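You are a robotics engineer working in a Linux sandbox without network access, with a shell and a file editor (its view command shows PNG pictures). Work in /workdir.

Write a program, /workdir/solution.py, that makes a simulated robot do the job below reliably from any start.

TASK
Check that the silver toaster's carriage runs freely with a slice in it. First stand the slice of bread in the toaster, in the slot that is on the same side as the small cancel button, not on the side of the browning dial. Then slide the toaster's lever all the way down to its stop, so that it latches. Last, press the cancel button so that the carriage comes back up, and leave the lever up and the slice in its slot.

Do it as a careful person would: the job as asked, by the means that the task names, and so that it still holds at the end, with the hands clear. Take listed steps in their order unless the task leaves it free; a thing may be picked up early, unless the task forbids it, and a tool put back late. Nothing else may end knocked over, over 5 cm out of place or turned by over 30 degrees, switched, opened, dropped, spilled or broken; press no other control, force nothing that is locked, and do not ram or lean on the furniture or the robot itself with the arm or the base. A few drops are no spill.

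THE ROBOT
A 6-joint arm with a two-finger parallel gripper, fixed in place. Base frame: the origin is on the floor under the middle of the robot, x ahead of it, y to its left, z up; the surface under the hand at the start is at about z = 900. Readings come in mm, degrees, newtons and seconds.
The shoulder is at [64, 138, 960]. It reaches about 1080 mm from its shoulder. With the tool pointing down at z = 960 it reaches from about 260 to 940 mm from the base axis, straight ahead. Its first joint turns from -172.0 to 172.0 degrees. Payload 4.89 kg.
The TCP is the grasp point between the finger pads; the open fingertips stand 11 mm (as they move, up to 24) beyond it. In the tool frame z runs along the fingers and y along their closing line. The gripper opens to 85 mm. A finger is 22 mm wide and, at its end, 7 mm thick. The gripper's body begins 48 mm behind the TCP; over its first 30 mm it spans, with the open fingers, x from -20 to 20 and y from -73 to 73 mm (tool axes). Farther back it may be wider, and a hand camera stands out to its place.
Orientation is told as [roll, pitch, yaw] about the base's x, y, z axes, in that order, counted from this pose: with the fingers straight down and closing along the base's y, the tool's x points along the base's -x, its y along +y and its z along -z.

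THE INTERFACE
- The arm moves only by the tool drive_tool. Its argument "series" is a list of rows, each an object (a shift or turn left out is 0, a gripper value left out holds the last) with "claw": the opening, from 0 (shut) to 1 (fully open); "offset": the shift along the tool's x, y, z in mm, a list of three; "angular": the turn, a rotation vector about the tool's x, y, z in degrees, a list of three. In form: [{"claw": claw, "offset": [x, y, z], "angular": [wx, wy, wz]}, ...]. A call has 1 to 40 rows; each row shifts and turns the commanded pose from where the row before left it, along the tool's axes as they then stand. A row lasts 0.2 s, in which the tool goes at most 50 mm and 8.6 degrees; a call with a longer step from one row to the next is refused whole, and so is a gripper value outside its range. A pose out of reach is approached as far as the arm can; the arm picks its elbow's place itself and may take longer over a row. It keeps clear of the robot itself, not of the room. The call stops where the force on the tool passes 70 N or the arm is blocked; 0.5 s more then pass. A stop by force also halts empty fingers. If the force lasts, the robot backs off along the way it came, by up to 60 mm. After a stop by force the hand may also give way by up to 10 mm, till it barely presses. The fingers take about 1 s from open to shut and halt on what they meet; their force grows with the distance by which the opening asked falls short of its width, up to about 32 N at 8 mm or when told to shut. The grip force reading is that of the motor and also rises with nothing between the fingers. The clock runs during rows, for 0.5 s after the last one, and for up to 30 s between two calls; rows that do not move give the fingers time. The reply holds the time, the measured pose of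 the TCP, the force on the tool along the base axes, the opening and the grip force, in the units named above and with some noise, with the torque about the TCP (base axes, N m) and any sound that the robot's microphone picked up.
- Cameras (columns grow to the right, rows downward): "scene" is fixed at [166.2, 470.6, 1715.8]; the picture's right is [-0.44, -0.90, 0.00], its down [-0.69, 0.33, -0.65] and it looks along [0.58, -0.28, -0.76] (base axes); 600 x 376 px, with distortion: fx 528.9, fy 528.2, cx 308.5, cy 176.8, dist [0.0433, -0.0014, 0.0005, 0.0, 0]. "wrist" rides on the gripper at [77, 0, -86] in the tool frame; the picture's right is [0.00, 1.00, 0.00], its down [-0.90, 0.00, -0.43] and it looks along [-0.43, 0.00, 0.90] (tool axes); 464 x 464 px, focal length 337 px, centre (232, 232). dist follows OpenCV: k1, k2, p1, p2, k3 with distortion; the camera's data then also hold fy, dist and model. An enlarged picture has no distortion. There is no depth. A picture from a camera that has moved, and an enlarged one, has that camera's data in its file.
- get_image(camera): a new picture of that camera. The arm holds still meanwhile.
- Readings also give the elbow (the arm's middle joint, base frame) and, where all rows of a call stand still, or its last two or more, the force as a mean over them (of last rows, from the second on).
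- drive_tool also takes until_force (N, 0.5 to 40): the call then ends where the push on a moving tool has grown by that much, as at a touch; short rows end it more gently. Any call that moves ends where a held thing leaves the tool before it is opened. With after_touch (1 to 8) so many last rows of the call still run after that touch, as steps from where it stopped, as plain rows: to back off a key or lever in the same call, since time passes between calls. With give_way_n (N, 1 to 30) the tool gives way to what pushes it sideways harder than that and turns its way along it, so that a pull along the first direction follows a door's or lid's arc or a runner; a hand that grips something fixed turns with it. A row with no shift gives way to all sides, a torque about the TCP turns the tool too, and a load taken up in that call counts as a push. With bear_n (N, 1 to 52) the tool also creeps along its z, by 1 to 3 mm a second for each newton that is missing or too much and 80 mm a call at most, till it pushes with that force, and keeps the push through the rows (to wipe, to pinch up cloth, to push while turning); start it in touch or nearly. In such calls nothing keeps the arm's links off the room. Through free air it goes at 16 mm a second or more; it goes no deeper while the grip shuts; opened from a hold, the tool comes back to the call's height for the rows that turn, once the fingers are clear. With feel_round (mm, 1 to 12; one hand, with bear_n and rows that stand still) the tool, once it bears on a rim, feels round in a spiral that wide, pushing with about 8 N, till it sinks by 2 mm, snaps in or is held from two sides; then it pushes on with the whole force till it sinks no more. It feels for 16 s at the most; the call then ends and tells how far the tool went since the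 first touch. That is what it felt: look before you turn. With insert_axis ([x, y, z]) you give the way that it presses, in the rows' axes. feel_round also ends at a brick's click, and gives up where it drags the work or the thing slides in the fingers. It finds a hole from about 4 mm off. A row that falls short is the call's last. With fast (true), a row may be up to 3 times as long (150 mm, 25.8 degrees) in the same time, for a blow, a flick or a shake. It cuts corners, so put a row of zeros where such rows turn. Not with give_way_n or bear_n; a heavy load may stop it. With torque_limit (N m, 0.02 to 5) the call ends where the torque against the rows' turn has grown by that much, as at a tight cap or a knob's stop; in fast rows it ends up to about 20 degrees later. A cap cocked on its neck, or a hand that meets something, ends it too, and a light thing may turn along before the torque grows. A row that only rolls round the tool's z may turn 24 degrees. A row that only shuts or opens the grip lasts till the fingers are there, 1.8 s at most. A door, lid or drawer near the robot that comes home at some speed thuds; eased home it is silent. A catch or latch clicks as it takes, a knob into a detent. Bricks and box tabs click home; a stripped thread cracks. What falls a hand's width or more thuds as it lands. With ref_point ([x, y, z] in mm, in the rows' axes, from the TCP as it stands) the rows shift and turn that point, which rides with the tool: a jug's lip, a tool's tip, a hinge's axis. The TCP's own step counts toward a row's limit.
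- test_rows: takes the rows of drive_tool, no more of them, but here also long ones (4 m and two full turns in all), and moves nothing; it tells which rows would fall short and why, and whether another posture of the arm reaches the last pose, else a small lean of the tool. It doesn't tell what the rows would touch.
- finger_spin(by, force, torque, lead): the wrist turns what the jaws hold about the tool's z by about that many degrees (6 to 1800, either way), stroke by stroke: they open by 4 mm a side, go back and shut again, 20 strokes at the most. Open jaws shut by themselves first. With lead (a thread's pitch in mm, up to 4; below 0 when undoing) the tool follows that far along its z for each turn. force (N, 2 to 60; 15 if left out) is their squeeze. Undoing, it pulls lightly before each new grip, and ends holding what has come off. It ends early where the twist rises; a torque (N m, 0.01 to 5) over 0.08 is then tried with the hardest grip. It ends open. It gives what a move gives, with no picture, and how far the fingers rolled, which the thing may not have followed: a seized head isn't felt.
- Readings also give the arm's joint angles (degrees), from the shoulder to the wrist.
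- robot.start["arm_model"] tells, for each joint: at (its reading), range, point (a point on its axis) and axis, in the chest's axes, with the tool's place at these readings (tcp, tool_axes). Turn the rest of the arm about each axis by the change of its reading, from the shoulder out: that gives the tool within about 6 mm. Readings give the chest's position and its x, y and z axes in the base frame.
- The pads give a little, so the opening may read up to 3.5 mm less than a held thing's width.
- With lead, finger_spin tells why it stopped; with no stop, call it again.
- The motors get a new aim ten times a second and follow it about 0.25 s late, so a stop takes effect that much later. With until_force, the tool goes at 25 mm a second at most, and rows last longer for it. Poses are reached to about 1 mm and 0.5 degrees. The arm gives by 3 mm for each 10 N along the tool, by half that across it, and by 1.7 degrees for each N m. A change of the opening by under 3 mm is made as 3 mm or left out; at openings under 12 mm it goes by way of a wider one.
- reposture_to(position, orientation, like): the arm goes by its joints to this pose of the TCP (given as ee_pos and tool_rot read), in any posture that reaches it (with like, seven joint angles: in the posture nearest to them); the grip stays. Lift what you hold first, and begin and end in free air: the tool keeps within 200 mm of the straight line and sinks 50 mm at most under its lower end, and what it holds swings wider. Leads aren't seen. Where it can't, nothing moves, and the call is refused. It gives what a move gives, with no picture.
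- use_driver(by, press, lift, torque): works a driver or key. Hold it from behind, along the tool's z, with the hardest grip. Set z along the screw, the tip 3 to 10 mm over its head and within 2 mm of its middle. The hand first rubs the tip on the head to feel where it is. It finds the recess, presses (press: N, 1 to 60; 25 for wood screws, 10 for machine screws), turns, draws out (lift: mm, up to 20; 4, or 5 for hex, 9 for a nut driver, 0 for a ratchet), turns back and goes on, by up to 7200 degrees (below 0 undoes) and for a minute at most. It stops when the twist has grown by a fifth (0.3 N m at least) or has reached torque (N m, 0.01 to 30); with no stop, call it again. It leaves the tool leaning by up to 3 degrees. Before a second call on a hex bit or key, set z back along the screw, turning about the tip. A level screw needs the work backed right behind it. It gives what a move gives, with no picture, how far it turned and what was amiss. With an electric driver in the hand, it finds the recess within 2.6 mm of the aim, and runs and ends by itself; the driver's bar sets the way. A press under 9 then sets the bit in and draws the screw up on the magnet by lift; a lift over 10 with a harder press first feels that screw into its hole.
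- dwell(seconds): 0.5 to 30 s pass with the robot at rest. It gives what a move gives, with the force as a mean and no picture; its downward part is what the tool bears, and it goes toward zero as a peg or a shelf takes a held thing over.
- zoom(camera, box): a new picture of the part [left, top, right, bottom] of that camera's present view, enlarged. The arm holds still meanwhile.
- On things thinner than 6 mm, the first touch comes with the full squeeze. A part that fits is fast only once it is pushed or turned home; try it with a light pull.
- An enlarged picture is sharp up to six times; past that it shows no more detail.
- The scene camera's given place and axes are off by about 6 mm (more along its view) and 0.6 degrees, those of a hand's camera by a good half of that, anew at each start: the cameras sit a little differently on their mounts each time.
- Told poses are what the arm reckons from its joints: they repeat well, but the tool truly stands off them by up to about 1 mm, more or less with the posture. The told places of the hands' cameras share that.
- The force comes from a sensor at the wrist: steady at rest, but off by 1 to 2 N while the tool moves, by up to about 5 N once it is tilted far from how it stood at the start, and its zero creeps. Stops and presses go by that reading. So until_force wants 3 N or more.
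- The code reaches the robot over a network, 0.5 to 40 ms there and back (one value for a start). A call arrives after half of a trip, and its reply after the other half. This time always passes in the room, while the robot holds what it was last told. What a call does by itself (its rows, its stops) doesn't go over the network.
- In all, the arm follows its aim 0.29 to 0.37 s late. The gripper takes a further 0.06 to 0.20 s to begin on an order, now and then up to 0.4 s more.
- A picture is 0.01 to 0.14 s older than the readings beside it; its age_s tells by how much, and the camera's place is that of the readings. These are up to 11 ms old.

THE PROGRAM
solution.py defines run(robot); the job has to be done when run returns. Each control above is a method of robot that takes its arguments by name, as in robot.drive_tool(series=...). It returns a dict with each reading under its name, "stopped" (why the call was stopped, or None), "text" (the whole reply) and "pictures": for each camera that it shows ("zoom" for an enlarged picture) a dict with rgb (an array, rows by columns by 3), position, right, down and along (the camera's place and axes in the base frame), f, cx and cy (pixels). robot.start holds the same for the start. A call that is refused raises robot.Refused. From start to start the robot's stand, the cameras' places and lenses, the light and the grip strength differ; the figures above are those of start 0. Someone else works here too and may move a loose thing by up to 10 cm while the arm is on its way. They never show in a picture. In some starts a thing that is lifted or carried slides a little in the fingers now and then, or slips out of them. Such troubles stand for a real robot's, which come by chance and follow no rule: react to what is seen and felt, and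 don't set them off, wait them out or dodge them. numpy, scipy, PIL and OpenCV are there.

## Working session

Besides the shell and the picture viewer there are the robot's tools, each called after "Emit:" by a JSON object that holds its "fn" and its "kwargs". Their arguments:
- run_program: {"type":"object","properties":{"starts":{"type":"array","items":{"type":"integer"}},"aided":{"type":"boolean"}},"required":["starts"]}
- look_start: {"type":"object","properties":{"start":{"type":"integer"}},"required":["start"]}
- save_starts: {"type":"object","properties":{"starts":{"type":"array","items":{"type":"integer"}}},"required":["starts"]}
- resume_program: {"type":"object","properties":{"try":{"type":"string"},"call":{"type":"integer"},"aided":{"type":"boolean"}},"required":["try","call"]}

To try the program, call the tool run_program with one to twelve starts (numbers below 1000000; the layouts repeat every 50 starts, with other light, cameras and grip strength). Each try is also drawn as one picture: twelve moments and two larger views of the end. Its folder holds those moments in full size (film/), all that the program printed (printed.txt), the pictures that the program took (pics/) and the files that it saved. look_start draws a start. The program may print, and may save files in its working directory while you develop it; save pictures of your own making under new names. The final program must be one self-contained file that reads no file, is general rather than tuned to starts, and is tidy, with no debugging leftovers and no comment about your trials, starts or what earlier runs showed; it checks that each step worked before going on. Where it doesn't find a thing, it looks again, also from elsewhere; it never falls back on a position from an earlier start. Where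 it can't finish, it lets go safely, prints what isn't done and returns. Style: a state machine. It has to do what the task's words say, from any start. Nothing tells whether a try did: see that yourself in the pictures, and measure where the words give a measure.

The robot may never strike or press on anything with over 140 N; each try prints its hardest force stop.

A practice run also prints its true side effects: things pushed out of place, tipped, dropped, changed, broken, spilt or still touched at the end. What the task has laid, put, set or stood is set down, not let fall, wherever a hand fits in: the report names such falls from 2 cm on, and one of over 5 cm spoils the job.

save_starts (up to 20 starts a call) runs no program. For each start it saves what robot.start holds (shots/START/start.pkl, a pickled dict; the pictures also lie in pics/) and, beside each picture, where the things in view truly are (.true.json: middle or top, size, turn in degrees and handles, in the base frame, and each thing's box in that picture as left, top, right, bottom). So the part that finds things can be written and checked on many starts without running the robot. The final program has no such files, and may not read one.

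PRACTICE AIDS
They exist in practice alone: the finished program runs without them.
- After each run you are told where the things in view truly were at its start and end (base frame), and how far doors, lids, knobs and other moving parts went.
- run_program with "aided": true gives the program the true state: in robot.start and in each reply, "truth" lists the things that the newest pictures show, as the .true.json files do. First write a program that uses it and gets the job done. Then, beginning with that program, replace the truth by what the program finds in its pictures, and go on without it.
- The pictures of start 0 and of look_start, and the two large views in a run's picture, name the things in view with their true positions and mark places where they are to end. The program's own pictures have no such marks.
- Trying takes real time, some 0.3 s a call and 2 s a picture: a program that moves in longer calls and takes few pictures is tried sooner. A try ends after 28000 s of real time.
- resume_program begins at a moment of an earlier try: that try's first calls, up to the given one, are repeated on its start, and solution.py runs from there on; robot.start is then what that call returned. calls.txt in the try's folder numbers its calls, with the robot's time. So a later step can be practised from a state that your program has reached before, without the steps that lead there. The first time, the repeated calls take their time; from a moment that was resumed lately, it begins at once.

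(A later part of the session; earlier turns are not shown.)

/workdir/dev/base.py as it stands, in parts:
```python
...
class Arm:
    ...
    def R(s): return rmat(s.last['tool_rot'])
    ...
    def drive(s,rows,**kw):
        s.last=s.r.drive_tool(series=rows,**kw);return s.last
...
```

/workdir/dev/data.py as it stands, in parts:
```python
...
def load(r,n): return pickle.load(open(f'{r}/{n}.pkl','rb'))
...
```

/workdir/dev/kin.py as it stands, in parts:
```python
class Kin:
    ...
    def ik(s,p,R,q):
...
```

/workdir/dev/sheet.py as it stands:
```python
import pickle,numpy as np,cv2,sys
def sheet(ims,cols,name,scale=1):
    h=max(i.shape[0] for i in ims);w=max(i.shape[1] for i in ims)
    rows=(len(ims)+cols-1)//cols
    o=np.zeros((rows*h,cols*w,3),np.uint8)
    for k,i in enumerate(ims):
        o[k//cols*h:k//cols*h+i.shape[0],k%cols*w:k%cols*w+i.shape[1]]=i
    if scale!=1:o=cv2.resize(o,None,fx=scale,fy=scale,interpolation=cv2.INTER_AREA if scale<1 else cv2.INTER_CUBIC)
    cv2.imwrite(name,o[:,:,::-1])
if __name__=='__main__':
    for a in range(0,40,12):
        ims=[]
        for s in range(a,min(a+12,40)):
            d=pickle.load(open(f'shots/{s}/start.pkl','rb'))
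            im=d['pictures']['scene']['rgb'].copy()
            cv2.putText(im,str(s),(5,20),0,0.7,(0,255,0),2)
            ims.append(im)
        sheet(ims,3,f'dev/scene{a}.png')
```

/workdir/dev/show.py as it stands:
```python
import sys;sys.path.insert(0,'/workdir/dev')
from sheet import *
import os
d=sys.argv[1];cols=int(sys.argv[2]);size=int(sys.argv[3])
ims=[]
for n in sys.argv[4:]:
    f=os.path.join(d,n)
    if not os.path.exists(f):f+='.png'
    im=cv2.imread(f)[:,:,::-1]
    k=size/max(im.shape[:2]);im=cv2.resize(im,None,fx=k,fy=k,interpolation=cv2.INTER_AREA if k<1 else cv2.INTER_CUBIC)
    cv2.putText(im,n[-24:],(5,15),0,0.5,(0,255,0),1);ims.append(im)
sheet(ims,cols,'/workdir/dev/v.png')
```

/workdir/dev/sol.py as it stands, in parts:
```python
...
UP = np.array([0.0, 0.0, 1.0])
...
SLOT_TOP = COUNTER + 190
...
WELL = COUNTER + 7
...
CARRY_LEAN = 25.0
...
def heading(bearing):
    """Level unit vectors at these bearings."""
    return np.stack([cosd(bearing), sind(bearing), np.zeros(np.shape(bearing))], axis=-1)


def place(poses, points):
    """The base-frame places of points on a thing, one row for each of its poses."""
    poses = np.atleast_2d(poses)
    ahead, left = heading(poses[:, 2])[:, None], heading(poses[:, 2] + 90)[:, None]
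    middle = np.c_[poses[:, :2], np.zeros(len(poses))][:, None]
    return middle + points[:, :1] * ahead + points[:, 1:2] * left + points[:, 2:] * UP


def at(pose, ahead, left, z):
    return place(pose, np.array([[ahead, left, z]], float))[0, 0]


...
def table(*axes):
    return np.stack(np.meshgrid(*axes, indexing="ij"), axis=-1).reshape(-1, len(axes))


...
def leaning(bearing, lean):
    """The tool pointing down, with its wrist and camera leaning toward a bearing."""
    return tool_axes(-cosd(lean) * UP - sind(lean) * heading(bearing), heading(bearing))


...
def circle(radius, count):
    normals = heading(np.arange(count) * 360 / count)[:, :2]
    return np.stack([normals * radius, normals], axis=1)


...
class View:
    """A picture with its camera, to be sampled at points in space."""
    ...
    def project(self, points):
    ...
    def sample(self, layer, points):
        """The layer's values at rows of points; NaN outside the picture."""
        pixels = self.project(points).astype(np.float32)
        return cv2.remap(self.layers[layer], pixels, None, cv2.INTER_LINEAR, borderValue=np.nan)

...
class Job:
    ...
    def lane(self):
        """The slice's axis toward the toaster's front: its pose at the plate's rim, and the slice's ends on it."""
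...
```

Emit:
{"fn": "resume_program", "kwargs": {"try": "runs/019_start216", "call": 27}}

```text
start 216: the program ran to its end; ended at 247 s after 169 calls; force stops 0; side effects: bread is still touched; toaster lever was not taken as far as it goes; picture: runs/024_start216/film.png
truly, at the start (base frame, mm): slice of bread middle [890.0, 112.0, 913.0]; toaster lever middle [778.0, 369.0, 1026.0], slid to -0.0 (shut 0.0, open 76.0); toaster cancel button middle [682.0, 315.0, 938.0], slid to -0.0 (shut 0.0, open 2.0); kitchen scale tare button middle [505.0, 385.0, 919.0], slid to -0.0 (shut 0.0, open 2.0)
truly, at the end (base frame, mm): slice of bread middle [852.0, 68.0, 919.0]; toaster lever middle [778.0, 369.0, 1026.0], slid to -0.0 (shut 0.0, open 76.0); toaster cancel button middle [682.0, 315.0, 938.0], slid to -0.0 (shut 0.0, open 2.0); side plate middle [891.0, 113.0, 910.0], turned -45.0 degrees; toaster browning dial middle [722.0, 270.0, 938.0], turned to 100.0 degrees (shut 0.0, open 250.0); yellow mug middle [1001.0, -63.0, 948.0], turned 155.0 degrees; kettle switch middle [1125.0, 12.0, 938.0], turned to 0.0 degrees (shut 0.0, open 14.0); toaster middle [800.0, 390.0, 995.0], turned -45.0 degrees; orange marmalade jar middle [1039.0, 318.0, 951.0], turned -45.0 degrees; kettle base middle [1154.0, 119.0, 911.0], turned -45.0 degrees; lid middle [1039.0, 318.0, 999.0], turned -45.0 degrees; kettle middle [1176.0, 97.0, 1014.0], turned -45.0 degrees; blue mug middle [1122.0, -169.0, 948.0], turned 155.0 degrees; kettle lid middle [1157.0, 117.0, 1115.0], turned to -0.0 degrees (shut 0.0, open 82.0)
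truly, parts that move: toaster lever slides from 0 (shut) to 76 (open) mm: -0 at the start, -0 to -0 on the way, -0 at the end; toaster cancel button slides from 0 (shut) to 2 (open) mm: -0 at the start, -0 to -0 on the way, -0 at the end; kitchen scale tare button slides from 0 (shut) to 2 (open) mm: -0 at the start, -0 to -0 on the way, -0 at the end; toaster browning dial turns from 0 (shut) to 250 (open) degrees: 100 at the start, 100 to 100 on the way, 100 at the end; kettle switch turns from 0 (shut) to 14 (open) degrees: 0 at the start, 0 to 0 on the way, 0 at the end; kettle lid turns from 0 (shut) to 82 (open) degrees: -0 at the start, -0 to -0 on the way, -0 at the end
20 10 1.1/10.4/1.4 1.1/6.8/3.3 1.3/10.0/0.8 1.1/6.5/3.7 1.1/9.5/1.4 1.1/10.9/0.6 1.1/9.5/0.9 1.3/10.0/1.5 1.3/10.4/0.7 1.3/10.4/0.2 1.5/6.5/3.4 1.3/10.4/0.1 1.0/10.4/0.3 1.5/9.5/1.1
20 9.5 1.1/9.5/0.5 1.3/9.2/0.7 1.3/9.2/1.0 1.3/5.3/4.2 1.0/10.0/0.1 1.4/10.0/0.0 1.1/10.0/0.1 1.1/10.0/0.0 1.3/10.0/0.0 1.3/10.0/0.0 1.1/10.0/0.1 1.0/10.4/0.1 1.3/8.8/0.9 1.3/9.5/0.5
16 9.5 1.1/9.5/0.3 1.1/9.5/0.2 1.1/9.2/0.4 1.1/8.8/0.6 1.0/9.5/0.3 1.1/9.5/0.2 1.3/9.5/0.0 1.1/9.5/0.7 1.3/9.2/0.1 1.1/10.0/0.0 1.0/8.8/0.4 1.1/9.5/0.5 1.1/9.5/0.4 1.3/9.2/0.2
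14 10.5 1.6/10.4/0.0 1.6/10.4/0.1 1.6/10.4/0.0 1.5/10.4/0.1 1.1/10.4/0.1 1.6/10.4/0.0 1.5/10.9/0.2 1.6/10.9/0.0 1.6/10.9/0.0 1.6/10.9/0.0 1.5/10.9/0.1 1.6/10.9/0.0 1.6/10.9/0.0 1.6/10.9/0.1
14 10 1.5/10.0/0.1 1.1/10.0/0.1 1.1/10.0/0.1 1.1/10.0/0.0 1.1/10.0/0.0 1.1/10.4/0.0 1.1/10.4/0.0 1.1/10.4/0.0 1.1/10.4/0.1 1.1/10.4/0.1 1.0/10.4/0.0 1.1/10.4/0.0 1.1/10.4/0.0 1.1/9.2/0.0
14 9.5 1.1/8.8/0.6 1.1/10.0/0.3 1.1/9.5/0.4 1.1/9.5/0.3 1.1/9.5/0.2 1.1/9.5/0.1 1.1/9.2/0.3 1.1/8.8/1.1 1.1/10.0/0.0 1.1/10.0/0.1 1.1/10.0/0.0 1.1/10.0/0.1 1.1/10.0/0.0 1.1/10.0/0.1
```

```bash
cd /workdir; cat > dev/e10.py <<'E'

import pickle
np.set_printoptions(precision=1, suppress=True, linewidth=220)
def pic(robot,name,cam='wrist'):
    P=robot.get_image(camera=cam)['pictures'][cam];pickle.dump(dict(P),open(name+'.pkl','wb'));cv2.imwrite(name+'.png',P['rgb'][:,:,::-1])
class A2(Arm):
    def __init__(s,robot): s.robot=robot;s.readings=robot.start;s.root=np.array([60,0,960.])
def say(arm,*a):
    r=arm.readings;t=[x for x in r.get('truth',[]) if x['name']=='slice of bread']
    print(*a,r['time_s'],np.array(r['ee_pos']),r['grip_width'],r['grasp_force'],r['stopped'] or '',t[0]['centre'] if t else '')
def run(robot):
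    arm=A2(robot);lane=np.array([820.2,110.5,225.2]);back=-93
    pivot = at(lane, back + 8, 0, WELL + 3)
    tilt = Rotation.from_rotvec(-30 * heading(lane[2] + 90), degrees=True).as_matrix()
    reared = pivot + tilt @ (arm.position - pivot) + 9 * UP, tilt @ arm.rotation
    hanging = at(lane, back + 8, -25, WELL + 153), leaning(lane[2] - 90, CARRY_LEAN)
    rows=arm.rows([reared,hanging],15,6);print(len(rows));pic(robot,'a0')
    for i in range(0,len(rows),2):
        arm.readings=robot.drive_tool(series=rows[i:i+2]);say(arm,i);pic(robot,'a%d'%(i//2+1))
E
cat dev/sol.py dev/e10.py > solution.py
```

```text
(no output)
```

Emit:
{"fn": "resume_program", "kwargs": {"try": "runs/019_start223", "call": 29, "aided": true}}

```text
start 223: the program ran to its end; ended at 46 s after 13 calls; force stops 0; side effects: bread is still touched; toaster lever was not taken as far as it goes; picture: runs/025_start223/film.png
truly, at the start (base frame, mm): slice of bread middle [890.0, 183.0, 913.0]; toaster lever middle [778.0, 439.0, 1026.0], slid to -0.0 (shut 0.0, open 76.0); toaster cancel button middle [682.0, 386.0, 938.0], slid to -0.0 (shut 0.0, open 2.0); kitchen scale tare button middle [505.0, 455.0, 919.0], slid to -0.0 (shut 0.0, open 2.0); toaster browning dial middle [722.0, 341.0, 938.0], turned to 100.0 degrees (shut 0.0, open 250.0)
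truly, at the end (base frame, mm): slice of bread middle [873.0, 175.0, 986.0]; toaster lever middle [778.0, 439.0, 1026.0], slid to -0.0 (shut 0.0, open 76.0); side plate middle [891.0, 184.0, 910.0], turned -45.0 degrees; toaster browning dial middle [722.0, 341.0, 938.0], turned to 100.0 degrees (shut 0.0, open 250.0); yellow mug middle [1001.0, 8.0, 948.0], turned 155.0 degrees; lid middle [1039.0, 389.0, 999.0], turned -45.0 degrees; toaster middle [800.0, 461.0, 995.0], turned -45.0 degrees; orange marmalade jar middle [1039.0, 389.0, 951.0], turned -45.0 degrees; kettle lid middle [1157.0, 188.0, 1115.0], turned to -0.0 degrees (shut 0.0, open 82.0); kettle switch middle [1125.0, 82.0, 938.0], turned to 0.0 degrees (shut 0.0, open 14.0); kettle middle [1176.0, 167.0, 1014.0], turned -45.0 degrees; kettle base middle [1154.0, 190.0, 911.0], turned -45.0 degrees; toaster plug middle [1087.0, 521.0, 1070.0], turned -45.0 degrees; kettle base cord middle [1200.0, 348.0, 938.0]; toaster cord middle [1022.0, 528.0, 934.0]; kettle base plug middle [1214.0, 394.0, 1070.0], turned -45.0 degrees
truly, parts that move: toaster lever slides from 0 (shut) to 76 (open) mm: -0 at the start, -0 to -0 on the way, -0 at the end; toaster cancel button slides from 0 (shut) to 2 (open) mm: -0 at the start, -0 to -0 on the way, -0 at the end; kitchen scale tare button slides from 0 (shut) to 2 (open) mm: -0 at the start, -0 to -0 on the way, -0 at the end; toaster browning dial turns from 0 (shut) to 250 (open) degrees: 100 at the start, 100 to 100 on the way, 100 at the end; kettle lid turns from 0 (shut) to 82 (open) degrees: -0 at the start, -0 to -0 on the way, -0 at the end; kettle switch turns from 0 (shut) to 14 (open) degrees: 0 at the start, 0 to 0 on the way, 0 at the end
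12
0 39.9 [796.  122.2 965.9] 8.0 2.2  [846.0, 138.0, 928.0]
2 40.9 [805.4 130.7 989.3] 8.0 1.8  [847.0, 141.0, 940.0]
4 42.0 [ 816.9  143.2 1008.9] 8.0 2.0  [850.0, 145.0, 952.0]
6 43.6 [ 831.8  158.4 1026.5] 9.2 1.1  [853.0, 152.0, 958.0]
8 44.7 [ 847.3  172.6 1042.4] 9.2 1.0  [860.0, 163.0, 970.0]
10 45.9 [ 862.5  188.5 1059.7] 9.2 1.0  [872.0, 175.0, 986.0]
```

```bash
cd /workdir; cat > dev/e9.py <<'E'
def run(robot):
    A=Arm(robot)
    def c(w):
        t=A.last['time_s'];A.drive([{'claw':w/85}]);return '%.1f/%.1f/%.1f%s'%(A.last['time_s']-t,A.last['grip_width'],A.last['grasp_force'],'L' if A.last['stopped'] else '')
    def wait():
        A.drive([{}]*5);return '>%.1f/%.1f%s'%(A.last['grip_width'],A.last['grasp_force'],'L' if A.last['stopped'] else '')
    for a,b in ((16,11),(16,10.5),(16,10)):
        out=[]
        for i in range(12):
            c(a);out.append(c(b)+wait())
        print(a,b,' '.join(out))
E
cat dev/base.py dev/e9.py > solution.py
```

```text
(no output)
```

Emit:
{"fn": "resume_program", "kwargs": {"try": "runs/019_start223", "call": 27}}

```text
start 223: the program ran to its end; ended at 174 s after 108 calls; force stops 0; side effects: bread is still touched; toaster lever was not taken as far as it goes; picture: runs/026_start223/film.png
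truly, at the start (base frame, mm): slice of bread middle [890.0, 183.0, 913.0]; toaster lever middle [778.0, 439.0, 1026.0], slid to -0.0 (shut 0.0, open 76.0); toaster cancel button middle [682.0, 386.0, 938.0], slid to -0.0 (shut 0.0, open 2.0); kitchen scale tare button middle [505.0, 455.0, 919.0], slid to -0.0 (shut 0.0, open 2.0); toaster browning dial middle [722.0, 341.0, 938.0], turned to 100.0 degrees (shut 0.0, open 250.0)
truly, at the end (base frame, mm): slice of bread middle [845.0, 135.0, 921.0]; toaster lever middle [778.0, 439.0, 1026.0], slid to -0.0 (shut 0.0, open 76.0); side plate middle [891.0, 184.0, 910.0], turned -45.0 degrees; toaster browning dial middle [722.0, 341.0, 938.0], turned to 100.0 degrees (shut 0.0, open 250.0); yellow mug middle [1001.0, 8.0, 948.0], turned 155.0 degrees; kettle switch middle [1125.0, 82.0, 938.0], turned to 0.0 degrees (shut 0.0, open 14.0); toaster middle [800.0, 461.0, 995.0], turned -45.0 degrees; orange marmalade jar middle [1039.0, 389.0, 951.0], turned -45.0 degrees; kettle base middle [1154.0, 190.0, 911.0], turned -45.0 degrees; lid middle [1039.0, 389.0, 999.0], turned -45.0 degrees; kettle middle [1176.0, 167.0, 1014.0], turned -45.0 degrees; kettle lid middle [1157.0, 188.0, 1115.0], turned to -0.0 degrees (shut 0.0, open 82.0); kitchen scale tare button middle [505.0, 455.0, 919.0], slid to -0.0 (shut 0.0, open 2.0)
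truly, parts that move: toaster lever slides from 0 (shut) to 76 (open) mm: -0 at the start, -0 to -0 on the way, -0 at the end; toaster cancel button slides from 0 (shut) to 2 (open) mm: -0 at the start, -0 to -0 on the way, -0 at the end; kitchen scale tare button slides from 0 (shut) to 2 (open) mm: -0 at the start, -0 to -0 on the way, -0 at the end; toaster browning dial turns from 0 (shut) to 250 (open) degrees: 100 at the start, 100 to 100 on the way, 100 at the end; kettle lid turns from 0 (shut) to 82 (open) degrees: -0 at the start, -0 to -0 on the way, -0 at the end; kettle switch turns from 0 (shut) to 14 (open) degrees: 0 at the start, 0 to 0 on the way, 0 at the end
16 11 1.0/11.2/1.4>10.8/1.1 1.0/11.2/1.3>11.2/0.4 1.2/11.6/0.9>11.6/0.5 1.0/10.8/1.2>10.8/1.0 1.0/11.2/0.7>11.2/1.4 1.2/8.4/1.6>8.4/1.9 1.1/11.6/0.3>11.6/0.0 1.0/10.8/0.6>10.8/0.2 1.0/11.2/0.8>11.2/0.4 1.0/11.2/0.7>11.2/0.6 1.3/8.0/2.2>8.0/1.5 1.0/11.2/0.5>11.2/0.3
16 10.5 1.1/10.4/0.6>10.4/0.7 1.2/10.8/0.8>10.8/0.7 1.0/10.8/0.8>10.8/0.6 1.0/11.2/1.1>11.2/0.6 1.0/10.4/1.2>10.4/0.4 1.0/10.8/0.6>10.8/0.8 1.0/10.8/0.5>10.8/0.4 1.0/11.2/0.1>11.2/0.3 1.0/10.4/0.9>10.4/1.0 1.0/10.8/0.7>10.8/1.2 5.6/10.8/0.6>10.8/0.2 1.0/11.2/0.2>11.2/0.6
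16 10 1.0/10.4/0.9>10.4/0.7 1.0/10.8/0.6>10.8/0.5 1.0/10.0/1.5>10.0/1.0 1.0/10.4/0.9>10.4/0.9 1.0/10.8/0.8>10.4/0.6 1.0/10.0/1.1>9.6/0.9 1.0/10.0/1.3>10.0/1.0 1.1/10.4/1.0>10.4/1.2 1.0/10.8/1.1>10.8/0.8 1.0/10.0/1.7>9.6/0.9 1.0/10.0/1.2>10.0/1.2 1.1/10.4/1.0>10.4/1.0
```

```bash
cd /workdir; cat > dev/e9.py <<'E'
def run(robot):
    A=Arm(robot)
    def c(w):
        t=A.last['time_s'];A.drive([{'claw':w/85}]);return '%.1f/%.1f/%.1f%s'%(A.last['time_s']-t,A.last['grip_width'],A.last['grasp_force'],'L' if A.last['stopped'] else '')
    def wait(n=10):
        t=A.last['time_s']
        A.drive([{'offset':[0,0,0.4]},{'offset':[0,0,-0.4]}]*(n//2));return '>%.1f/%.1f/%.1f%s'%(A.last['time_s']-t,A.last['grip_width'],A.last['grasp_force'],'L' if A.last['stopped'] else '')
    print('reask',c(A.last['grip_width']),' '.join(wait() for i in range(10)))
    for w in (8.5,9,7.5,7):
        print('ask',w,c(w),' '.join(wait() for i in range(6)))
E
cat dev/base.py dev/e9.py > solution.py
```

```text
(no output)
```

Emit:
{"fn": "resume_program", "kwargs": {"try": "runs/019_start223", "call": 29}}

```text
start 223: the program ran to its end; ended at 132 s after 39 calls; force stops 0; side effects: bread is still touched; toaster lever was not taken as far as it goes; picture: runs/027_start223/film.png
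truly, at the start (base frame, mm): slice of bread middle [890.0, 183.0, 913.0]; toaster lever middle [778.0, 439.0, 1026.0], slid to -0.0 (shut 0.0, open 76.0); toaster cancel button middle [682.0, 386.0, 938.0], slid to -0.0 (shut 0.0, open 2.0); kitchen scale tare button middle [505.0, 455.0, 919.0], slid to -0.0 (shut 0.0, open 2.0); toaster browning dial middle [722.0, 341.0, 938.0], turned to 100.0 degrees (shut 0.0, open 250.0)
truly, at the end (base frame, mm): slice of bread middle [844.0, 135.0, 921.0]; toaster lever middle [778.0, 439.0, 1026.0], slid to -0.0 (shut 0.0, open 76.0); side plate middle [891.0, 184.0, 910.0], turned -45.0 degrees; toaster browning dial middle [722.0, 341.0, 938.0], turned to 100.0 degrees (shut 0.0, open 250.0); yellow mug middle [1001.0, 8.0, 948.0], turned 155.0 degrees; kettle switch middle [1125.0, 82.0, 938.0], turned to 0.0 degrees (shut 0.0, open 14.0); toaster middle [800.0, 461.0, 995.0], turned -45.0 degrees; orange marmalade jar middle [1039.0, 389.0, 951.0], turned -45.0 degrees; kettle base middle [1154.0, 190.0, 911.0], turned -45.0 degrees; lid middle [1039.0, 389.0, 999.0], turned -45.0 degrees; kettle middle [1176.0, 167.0, 1014.0], turned -45.0 degrees; kettle lid middle [1157.0, 188.0, 1115.0], turned to -0.0 degrees (shut 0.0, open 82.0); kitchen scale tare button middle [505.0, 455.0, 919.0], slid to -0.0 (shut 0.0, open 2.0)
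truly, parts that move: toaster lever slides from 0 (shut) to 76 (open) mm: -0 at the start, -0 to -0 on the way, -0 at the end; toaster cancel button slides from 0 (shut) to 2 (open) mm: -0 at the start, -0 to -0 on the way, -0 at the end; kitchen scale tare button slides from 0 (shut) to 2 (open) mm: -0 at the start, -0 to -0 on the way, -0 at the end; toaster browning dial turns from 0 (shut) to 250 (open) degrees: 100 at the start, 100 to 100 on the way, 100 at the end; kettle switch turns from 0 (shut) to 14 (open) degrees: 0 at the start, 0 to 0 on the way, 0 at the end; kettle lid turns from 0 (shut) to 82 (open) degrees: -0 at the start, -0 to -0 on the way, -0 at the end
reask 0.8/8.0/1.9 >2.6/8.0/2.0 >2.6/8.0/1.5 >2.7/8.0/1.8 >2.6/8.0/1.7 >2.6/8.0/1.3 >2.6/8.0/1.4 >2.6/8.0/1.8 >2.6/8.0/1.7 >2.7/8.0/1.7 >2.6/8.0/1.8
ask 8.5 0.8/8.0/1.8 >2.6/8.0/0.7 >2.6/8.0/1.7 >2.6/8.0/1.8 >2.6/8.0/1.8 >2.7/8.0/1.9 >2.6/8.0/1.5
ask 9 0.8/8.0/1.9 >2.6/8.0/1.9 >2.6/8.0/1.6 >2.7/8.0/1.9 >2.6/8.0/2.0 >2.6/8.0/1.8 >2.6/8.0/1.5
ask 7.5 0.8/8.0/1.6 >2.6/8.0/1.6 >2.6/8.0/1.4 >2.7/8.0/1.6 >2.6/8.0/1.2 >2.6/8.0/1.9 >2.6/8.0/1.7
ask 7 1.0/2.4/12.5 >2.6/2.0/12.0 >2.7/2.0/11.8 >2.6/2.0/11.4 >2.6/2.0/12.0 >2.6/2.0/11.5 >2.6/2.0/11.3
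```

```bash
cd /workdir; cat runs/019_start212/log.txt | cut -c1-200 | sed -n '/^INSERT/,$p'
```

```text
INSERT_SLICE
  #33 t 50.1 [ 689.5  388.5 1214.8] F [ 0.4 -0.1 -0.2] w 9.2 0.8 [18, 20, 0, 65, 108, 81, -20]  
  #34 p11 wrist
    hanging_corner (127.00, 17.96)
    fit_shape steel ([732.  391.8 224.5], 0.48)
  #35 t 53.7 [ 685.5  396.9 1157.1] F [0.1 0.3 0.6] w 9.2 0.9 [19, 19, 0, 74, 118, 82, -18]  
RELEASE_SLICE
  #36 t 55.6 [ 685.4  396.9 1157. ] F [ 0.3 -0.1  0.3] w 85.2 0.0 [19, 19, 0, 74, 118, 82, -18]  
  #37 t 56.7 [ 685.4  396.9 1157. ] F [-0.3  0.   0.4] w 85.2 0.1 [19, 19, 0, 74, 118, 82, -18]  
  #38 t 58.1 [ 685.6  397.  1182.3] F [ 0.1  0.2 -1.1] w 85.2 0.0 [19, 19, 0, 71, 114, 82, -18]  
  #39 p12 wrist
    fit_mount_error ([-2.1 -0.2 -1. ], 0.60)
    clinging_side 0
  #40 t 59.5 [ 664.7  375.4 1217.2] F [ 0.   0.1 -1.1] w 85.2 0.0 [18, 15, 0, 71, 110, 81, -20]  
CHECK_TOASTER
  #42 t 61.2 [ 542.   204.6 1243.5] F [-0.4 -0.1  0. ] w 85.2 0.0 [3, -6, 0, 86, 92, 79, -40]  
  #43 p13 wrist
    fit_mount_error ([-1.9  1.  -2.3], 0.73)
    sweep steel ([732. 386.  45.], 0.56)
    fit_shape steel ([730.7 388.1 224.8], 0.57)
    knob_height 1071.00
    crust_in_slot True
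LATCH_LEVER
  #44 t 63.9 [ 615.4  272.8 1107. ] F [-1.1  0.   0. ] w 0.0 29.7 [10, 7, 0, 93, 115, 80, -34]  
  #45 p14 wrist
    knob_height 1061.00
  #46 t 69.0 [ 614.8  272.5 1010.1] F [-0.3  0.7  2. ] w 0.0 29.3 [9, 11, 0, 104, 130, 80, -34] stopped in row 21: the force on the tool changed by as much as was asked; the commanded pose now lies on
  #47 t 70.3 [ 605.6  263.9 1116. ] F [ 0.   0.3 -1. ] w 0.0 29.1 [9, 5, 0, 94, 114, 80, -35]  
CHECK_TOASTER
  #49 t 71.8 [ 540.7  200.  1242.4] F [-0.2  0.5 -0.3] w 85.2 0.0 [2, -6, 0, 86, 92, 79, -41]  
  #50 p15 wrist
    fit_mount_error ([-2.3  0.9 -2.7], 0.76)
    sweep steel ([732. 389.  45.], 0.56)
    fit_shape steel ([731.2 389.2 224.8], 0.55)
    knob_height 995.00
PRESS_CANCEL
  #51 t 75.0 [542.1 244.  996.7] F [0.1 0.  0.3] w 0.0 31.5 [-4, 2, 0, 139, 181, 54, -35]  
  #52 t 78.8 [581.6 282.5 943.6] F [-0.2  0.4 -0.3] w 0.0 31.7 [2, 17, 0, 133, 194, 58, -29]  
  #53 t 81.9 [594.8 295.8 944.3] F [-2.3 -1.8  0. ] w 0.0 29.2 [4, 19, 0, 130, 193, 59, -28] stopped in row 13: the force on the tool changed by as much as was asked; the commanded pose now lies on th
  #54 t 83.6 [ 527.9  230.9 1073.2] F [-0.1  0.3 -0.6] w 0.0 31.5 [-6, -12, 0, 135, 163, 52, -37]  
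CHECK_TOASTER
  #56 t 85.3 [ 542.4  201.2 1243.4] F [-0.1  0.1 -0.6] w 85.2 0.1 [2, -6, 0, 85, 92, 79, -42]  
  #57 p16 wrist
    fit_mount_error ([-1.9  1.  -2.3], 0.72)
    sweep steel ([732. 389.  45.], 0.57)
    fit_shape steel ([731.4 388.8 224.9], 0.58)
    knob_height 1070.00
    crust_in_slot True
```

View /workdir/runs/019_start212/film.png

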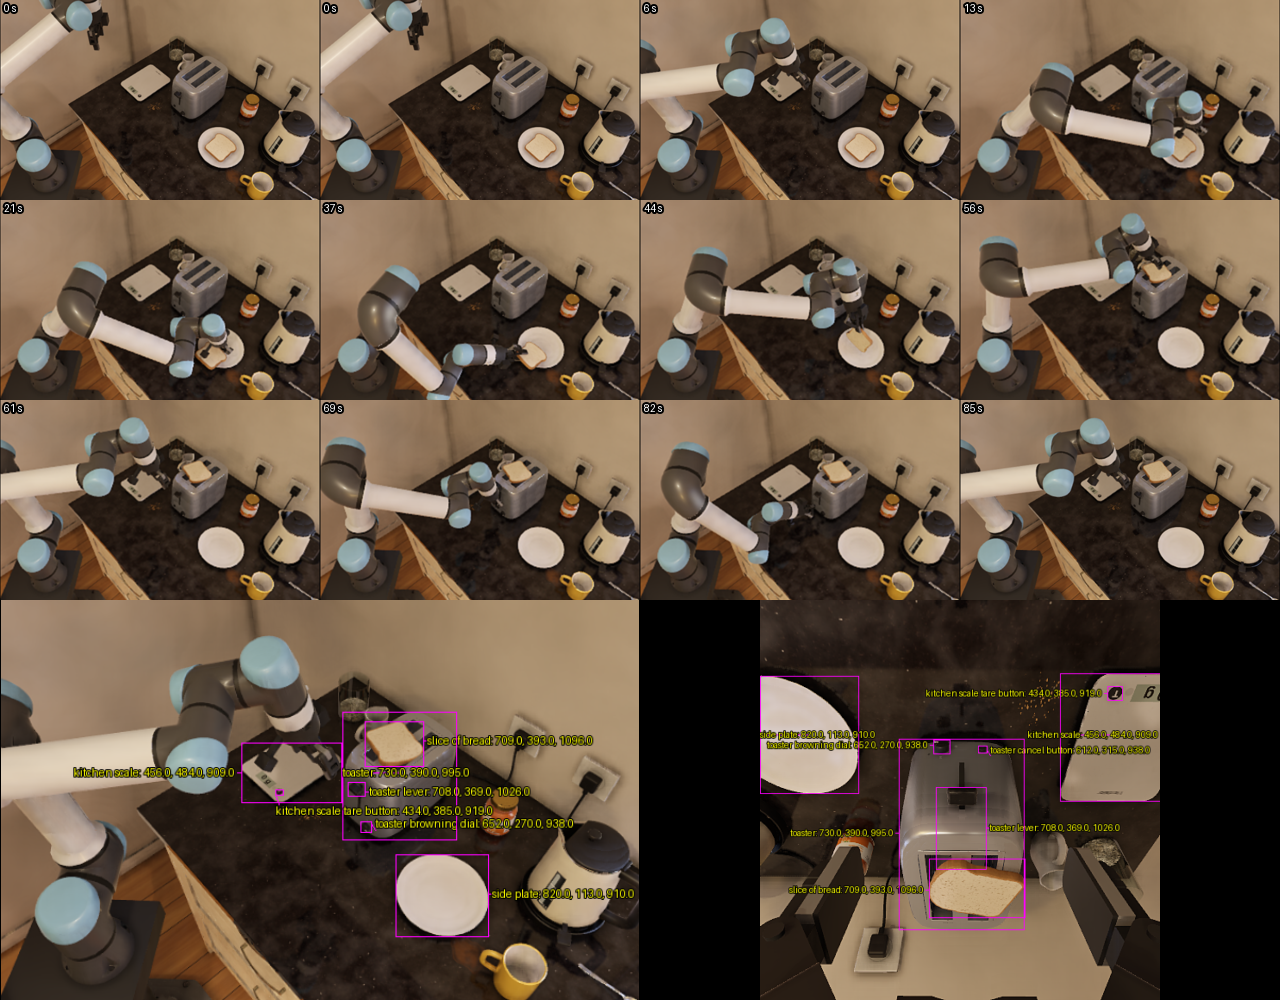

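```bash
cd /workdir; grep -h hanging_corner runs/01[34]_start*/log.txt runs/019_start*/log.txt | awk '{printf "%s%s ", $2,$3} NR%2==0{printf "| "}'; echo; sed -n '/^LIFT/,/^INSERT/p' runs/019_start212/log.txt; python3 dev/show.py runs 3 500 019_start212/p10 019_start212/p11 019_start212/p12 019_start217/p10 019_start217/p11 019_start217/p12
```

```text
(104.00,4.95) (105.00,3.31) | (100.00,5.61) (101.00,8.39) | (107.00,4.24) (102.00,7.60) | (100.00,4.36) (102.00,6.67) | (99.00,4.33) (102.00,5.24) | (104.00,5.49) (105.00,8.19) | (99.00,4.45) (100.00,6.41) | (100.00,4.42) (100.00,8.00) | (103.00,3.97) (104.00,-2.83) | (106.00,5.21) (107.00,7.21) | (106.00,6.13) (107.00,7.66) | (106.00,4.74) (107.00,5.33) | (106.00,4.46) (108.00,1.96) | (130.00,7.20) (127.00,17.96) | (105.00,4.57) (104.00,7.59) | (95.00,4.34) (96.00,6.13) | (104.00,6.52) (106.00,2.22) | (104.00,5.83) (101.00,3.75) | (103.00,4.61) (105.00,9.21) | (101.00,5.38) (104.00,3.45) | (96.00,4.02) (98.00,6.63) | (103.00,4.74) (100.00,9.47) | (105.00,3.49) (106.00,1.94) | 
LIFT_SLICE
    lane ([749.4  42.7 224.5], -96.80, 17.70)
  #30 t 44.4 [ 794.6  122.9 1060.3] F [ 0.8 -0.5 -2.1] w 9.2 1.6 [5, 28, 0, 74, 119, 109, 48]  
  #31 t 47.4 [ 781.6  109.4 1213.8] F [-0.5  0.  -1.7] w 9.2 1.3 [-8, 20, 0, 64, 101, 72, -44]  
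  #32 p10 wrist
    hanging_corner (130.00, 7.20)
INSERT_SLICE
```

View /workdir/dev/v.png

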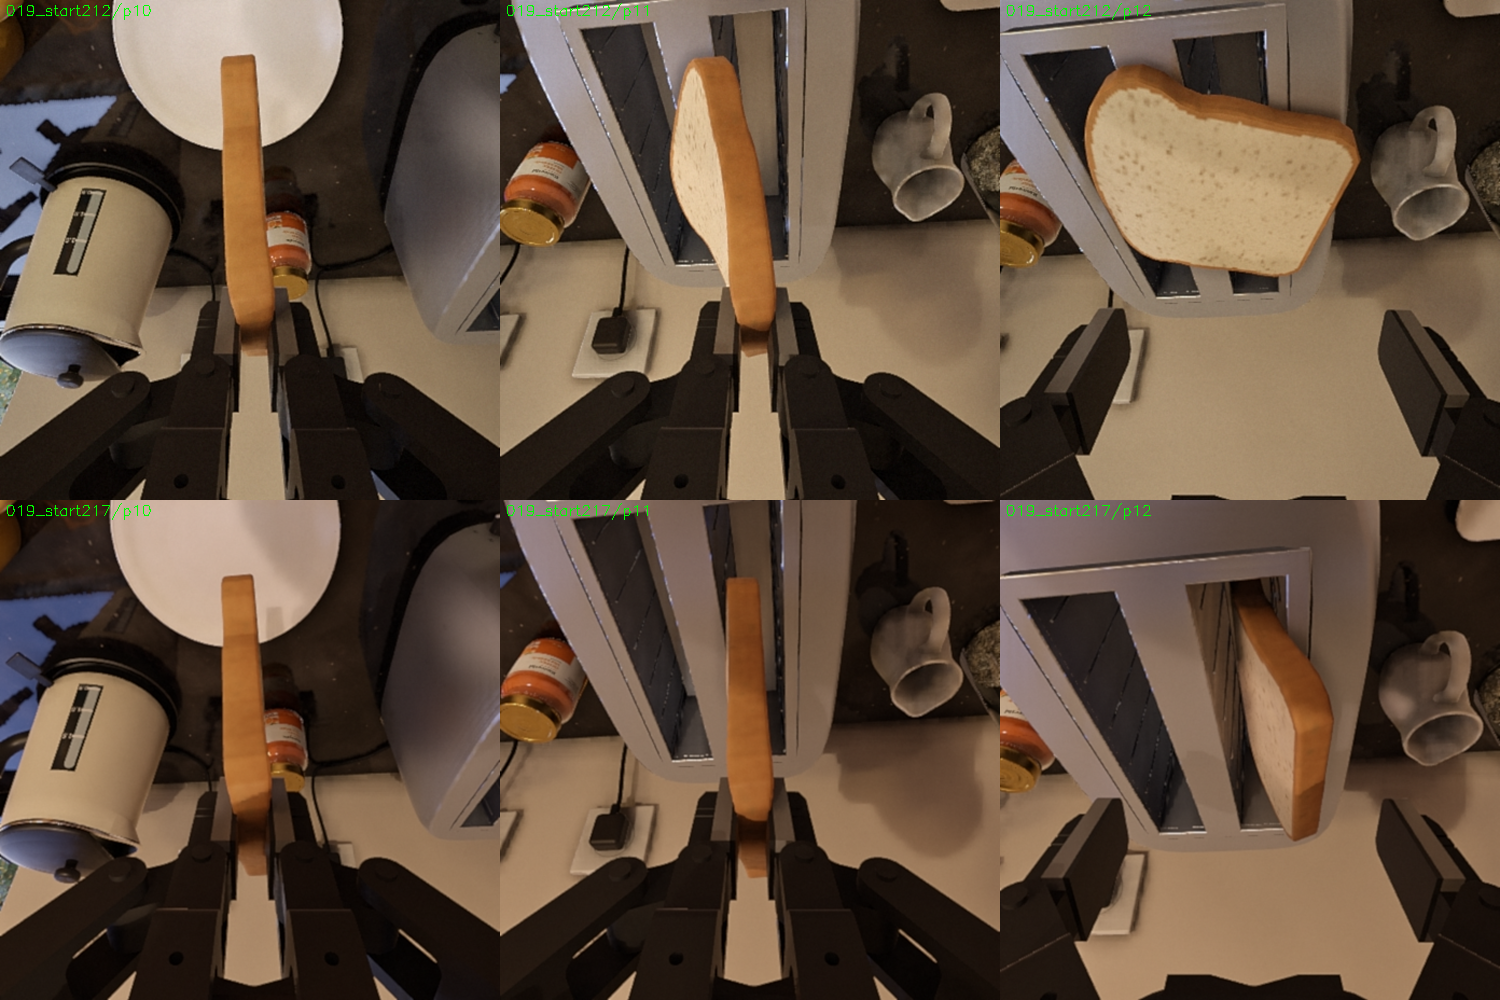

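```bash
cd /workdir; cat > dev/h1.py <<'E'
import sys,glob,re,pickle,os
sys.path.insert(0,'/workdir/dev')
from sol import *
from sheet import sheet
np.set_printoptions(precision=1,suppress=True,linewidth=200)
def checks(runs):
    for d in runs:
        L=open(d+'/log.txt').read().split('\n');p=None;pose=None;errs=[];inserted=False
        for l in L:
            m=re.search(r' (p\d\d) wrist',l)
            if m:p=m.group(1)
            if l.startswith('RELEASE') or l.startswith('INSERT'):inserted=True
            m=re.search(r'fit_mount_error \(\[(.*)\], (.*)\)',l)
            if m and float(m.group(2))>0.6:errs.append(np.array(m.group(1).split(),float))
            m=re.search(r'fit_shape steel \(\[(.*)\]',l)
            if m:pose=np.array(m.group(1).split(),float)
            if 'crust_in_slot' in l:
                yield d,p,View(pickle.load(open(f'{d}/{p}.pkl','rb')),np.median(errs,axis=0)),pose,inserted
if __name__=='__main__':
    ims=[]
    for d,p,v,pose,ins in checks(sorted(glob.glob('runs/019_*'))+['runs/014_start207','runs/014_start203']):
        if not ins and len(ims)%9:continue
        pts=table(np.arange(-120,120),np.arange(-90,90),SLOT_TOP+20)
        px=v.project(place(pose,pts)).astype(np.float32).reshape(240,180,2)
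        rgb=pickle.load(open(f'{d}/{p}.pkl','rb'))['rgb']
        im=cv2.remap(rgb,px,None,cv2.INTER_LINEAR);cv2.putText(im,d[-3:]+p,(3,12),0,0.45,(0,255,0),1);ims.append(im)
    sheet(ims,9,'dev/v.png')
E
python3 dev/h1.py
```

```text
(no output)
```

View /workdir/dev/v.png

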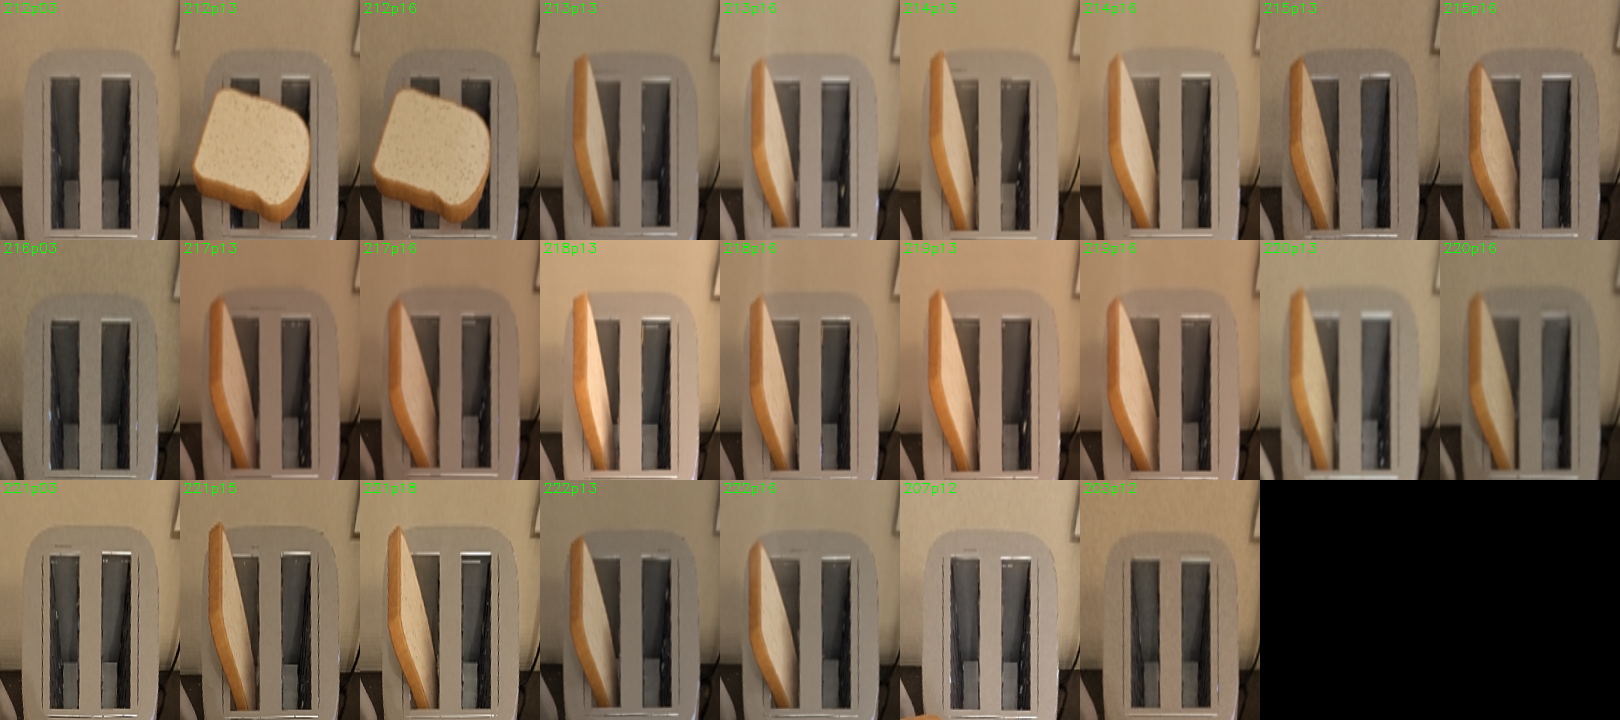

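```bash
cd /workdir; cat dev/kin.py; cat dev/k1.py | head -40; for f in runs/019_start2{13,18,21}/log.txt; do grep -A1 "^INSERT" $f | tail -1; done
```

```text
class Kin:
    def __init__(s,start):
        m=start['arm_model'];s.at=np.array(m['at']);s.lim=np.array(m['range']);s.pt=np.array(m['point']);s.ax=np.array(m['axis'])
        s.tcp=np.array(m['tcp']);s.R=np.array(m['tool_axes']).T;s.o=np.array(start['chest position'])
        s.J=[i for i in range(7) if np.linalg.norm(s.ax[i])>.5]
    def fk(s,q):
        R=np.eye(3);t=s.o.copy();pts=[];axs=[]
        for i in s.J:
            pts.append(R@s.pt[i]+t);axs.append(R@s.ax[i])
            Ri=cv2.Rodrigues(unit(s.ax[i])*np.radians(q[i]-s.at[i]))[0]
            t=t+R@(s.pt[i]-Ri@s.pt[i]);R=R@Ri
        return R@s.tcp+t,R@s.R,np.array(pts),np.array(axs)
    def ik(s,p,R,q):
        q=np.array(q,float)
        for it in range(100):
            a,Ra,pts,axs=s.fk(q)
            e=np.r_[p-a,300*cv2.Rodrigues(R@Ra.T)[0].ravel()]
            n=np.linalg.norm(e)
            if n<.05:break
            J=np.r_[np.cross(axs,a-pts).T,300*axs.T]
            dq=J.T@np.linalg.solve(J@J.T+100*np.eye(6),e*min(1,80/n))
            q[s.J]+=np.degrees(dq);q[3]=max(q[3],2)
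        return q,n
exec(open('dev/base.py').read());exec(open('dev/kin.py').read())
st=pickle.load(open('shots/0/start.pkl','rb'));K=Kin(st)
u=unit([-1,-1,0]);v=unit([1,-1,0])
def back(P,px,z):
    d=P['along']+P['right']*(px[0]-P['cx'])/P['f']+P['down']*(px[1]-P['cy'])/P['f']
    return P['position']+d*(z-P['position'][2])/d[2]
L=np.array([624,355,0.])
for px in[(350,8),(130,232),(75,287)]:
    X=back(st['pictures']['wrist'],px,900);print('edge',(X-L)@u,(X-L)@v)
for Lxy in[(624,284),(624,355),(694,284),(694,355)]:
    L=np.array([*Lxy,0.]);W=lambda a,b,c:L+a*u+b*v+c*Z
    print('---',Lxy)
    def show(n,p,R,q0):
        q,e=K.ik(p,R,q0);_,_,pts,axs=K.fk(q)
        w1=pts[4];cap=w1-(-axs[4])*58
        print(f'{n:22s}',q.round(),round(e,1),'w1 uvz',np.array([(w1-L)@u,(w1-L)@v,w1[2]]).round(),'cap',(w1+axs[4]*58)[2].round(),(w1-axs[4]*58)[2].round());return q
    q0=st['joint angles']
    for lean in(0,10,20):
        show(f'push lean{lean}',W(-17-62,260,930),frame(-Z*np.cos(np.radians(lean))-u*np.sin(np.radians(lean)),x=u),q0)
    for al in(0,30,45):
        d=np.cos(np.radians(al))*u-np.sin(np.radians(al))*v
        for th in(30,38):
            z=-d*np.cos(np.radians(th))-Z*np.sin(np.radians(th))
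            for sg in(1,-1):
                q=show(f'pinch a{al} th{th} cam{sg}',W(-17,260,940)+d*125,frame(z,x=sg*np.cross(Z,d)),[0,20,0,90,130,80,-90*sg+0.] if 0 else [0,20,0,90,130,80,90*sg])
    for lean in(0,15,30,45):
        z=-Z*np.cos(np.radians(lean))-u*np.sin(np.radians(lean))
        for h in(1120,1215):
            show(f'slot lean{lean} h{h}',W(-150+lean,-28,h),frame(z,x=u),q0)
    show('button',W(10,-30,950),frame(-u*.79-Z*.61,x=u),q0)
    show('lever',W(5,0,1095),frame(-u*.3-Z,x=u),q0)
  #33 t 50.8 [ 752.5  458.8 1215.7] F [0.1 0.  0.7] w 9.6 1.6 [22, 35, 0, 43, 101, 82, -16]  
  #33 t 49.8 [ 759.9  459.9 1214.4] F [ 0.  -0.6 -0.6] w 9.3 1.1 [22, 36, 0, 41, 101, 83, -16]  
  #38 t 57.4 [ 760.1  389.9 1215.2] F [-0.2  1.6 -1.1] w 9.3 1.7 [16, 30, 0, 50, 103, 80, -22]  
```

```bash
cd /workdir; cat > dev/k2.py <<'E'
import sys;sys.path.insert(0,'dev')
exec(open('dev/base.py').read());exec(open('dev/kin.py').read())
import sol
from sol import at,leaning
st=pickle.load(open('shots/0/start.pkl','rb'));K=Kin(st);q0=[22, 36, 0, 41, 101, 83, -16]
for T in [(800,461,225),(830,491,225)]:
  for lean in (25,30,35):
    out=[]
    for h in (1215,1235,1250,1265,1280):
        q,e=K.ik(at(np.array(T,float),30,-28,h),leaning(220,lean),q0);out.append((h,int(q[3]),round(e)))
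    print(T,lean,out)
for P in [(891,184,225),(891,113,225),(960,254,225)]:
    out=[]
    for h in (1215,1250,1265):
        q,e=K.ik(at(np.array(P,float),100-90+28,-25,h),leaning(220,25),q0);out.append((h,int(q[3]),round(e)))
    print(P,out)
E
python3 dev/k2.py
```

```text
(800, 461, 225) 25 [(1215, 40, 0), (1235, 35, 0), (1250, 31, 0), (1265, 26, 0), (1280, 20, 0)]
(800, 461, 225) 30 [(1215, 48, 0), (1235, 44, 0), (1250, 41, 0), (1265, 37, 0), (1280, 33, 0)]
(800, 461, 225) 35 [(1215, 55, 0), (1235, 52, 0), (1250, 49, 0), (1265, 46, 0), (1280, 43, 0)]
(830, 491, 225) 25 [(1215, 22, 0), (1235, 12, 0), (1250, 2, 50), (1265, 2, 129), (1280, 2, 191)]
(830, 491, 225) 30 [(1215, 35, 0), (1235, 29, 0), (1250, 24, 0), (1265, 18, 0), (1280, 6, 0)]
(830, 491, 225) 35 [(1215, 44, 0), (1235, 39, 0), (1250, 36, 0), (1265, 32, 0), (1280, 27, 0)]
(891, 184, 225) [(1215, 45, 0), (1250, 37, 0), (1265, 33, 0)]
(891, 113, 225) [(1215, 47, 0), (1250, 39, 0), (1265, 35, 0)]
(960, 254, 225) [(1215, 2, 45), (1250, 2, 199), (1265, 2, 253)]
```

```bash
cd /workdir; cat > dev/h2.py <<'E'
import sys,glob,pickle
sys.path.insert(0,'/workdir/dev')
from sol import *
from sheet import sheet
ims=[]
for f in ['runs/014_start207/p12','runs/019_start217/p12','runs/019_start213/p12']:
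    P=pickle.load(open(f+'.pkl','rb'));v=View(P);s=P['state0'];p=np.array(s['ee_pos']);R=Rotation.from_euler('xyz',s['tool_rot'],degrees=True).as_matrix()@Arm.FINGERS_DOWN
    im=cv2.resize(P['rgb'],None,fx=1.1,fy=1.1)
    for side in(-1,1):
        pts=p+table(np.arange(15, 36, 4), side * np.arange(33, 41), np.arange(5, 41, 5))@R.T
        c=v.sample('crust',pts[None]);print(f,side,np.percentile(c,[10,50,90]).round(2),np.median(v.layers['crust']).round(2))
        for q in v.project(pts)[::3]:cv2.circle(im,(int(q[0]*1.1),int(q[1]*1.1)),1,(0,255,0))
    ims.append(im)
sheet(ims,3,'dev/v.png')
E
python3 dev/h2.py
```

```text
runs/014_start207/p12 -1 [0.38 0.44 0.8 ] 0.36
runs/014_start207/p12 1 [0.36 0.44 0.49] 0.36
runs/019_start217/p12 -1 [0.08 0.11 0.34] 0.45
runs/019_start217/p12 1 [0.4  0.49 0.55] 0.45
runs/019_start213/p12 -1 [-0.01  0.02  0.2 ] 0.32
runs/019_start213/p12 1 [0.34 0.4  0.43] 0.32
```

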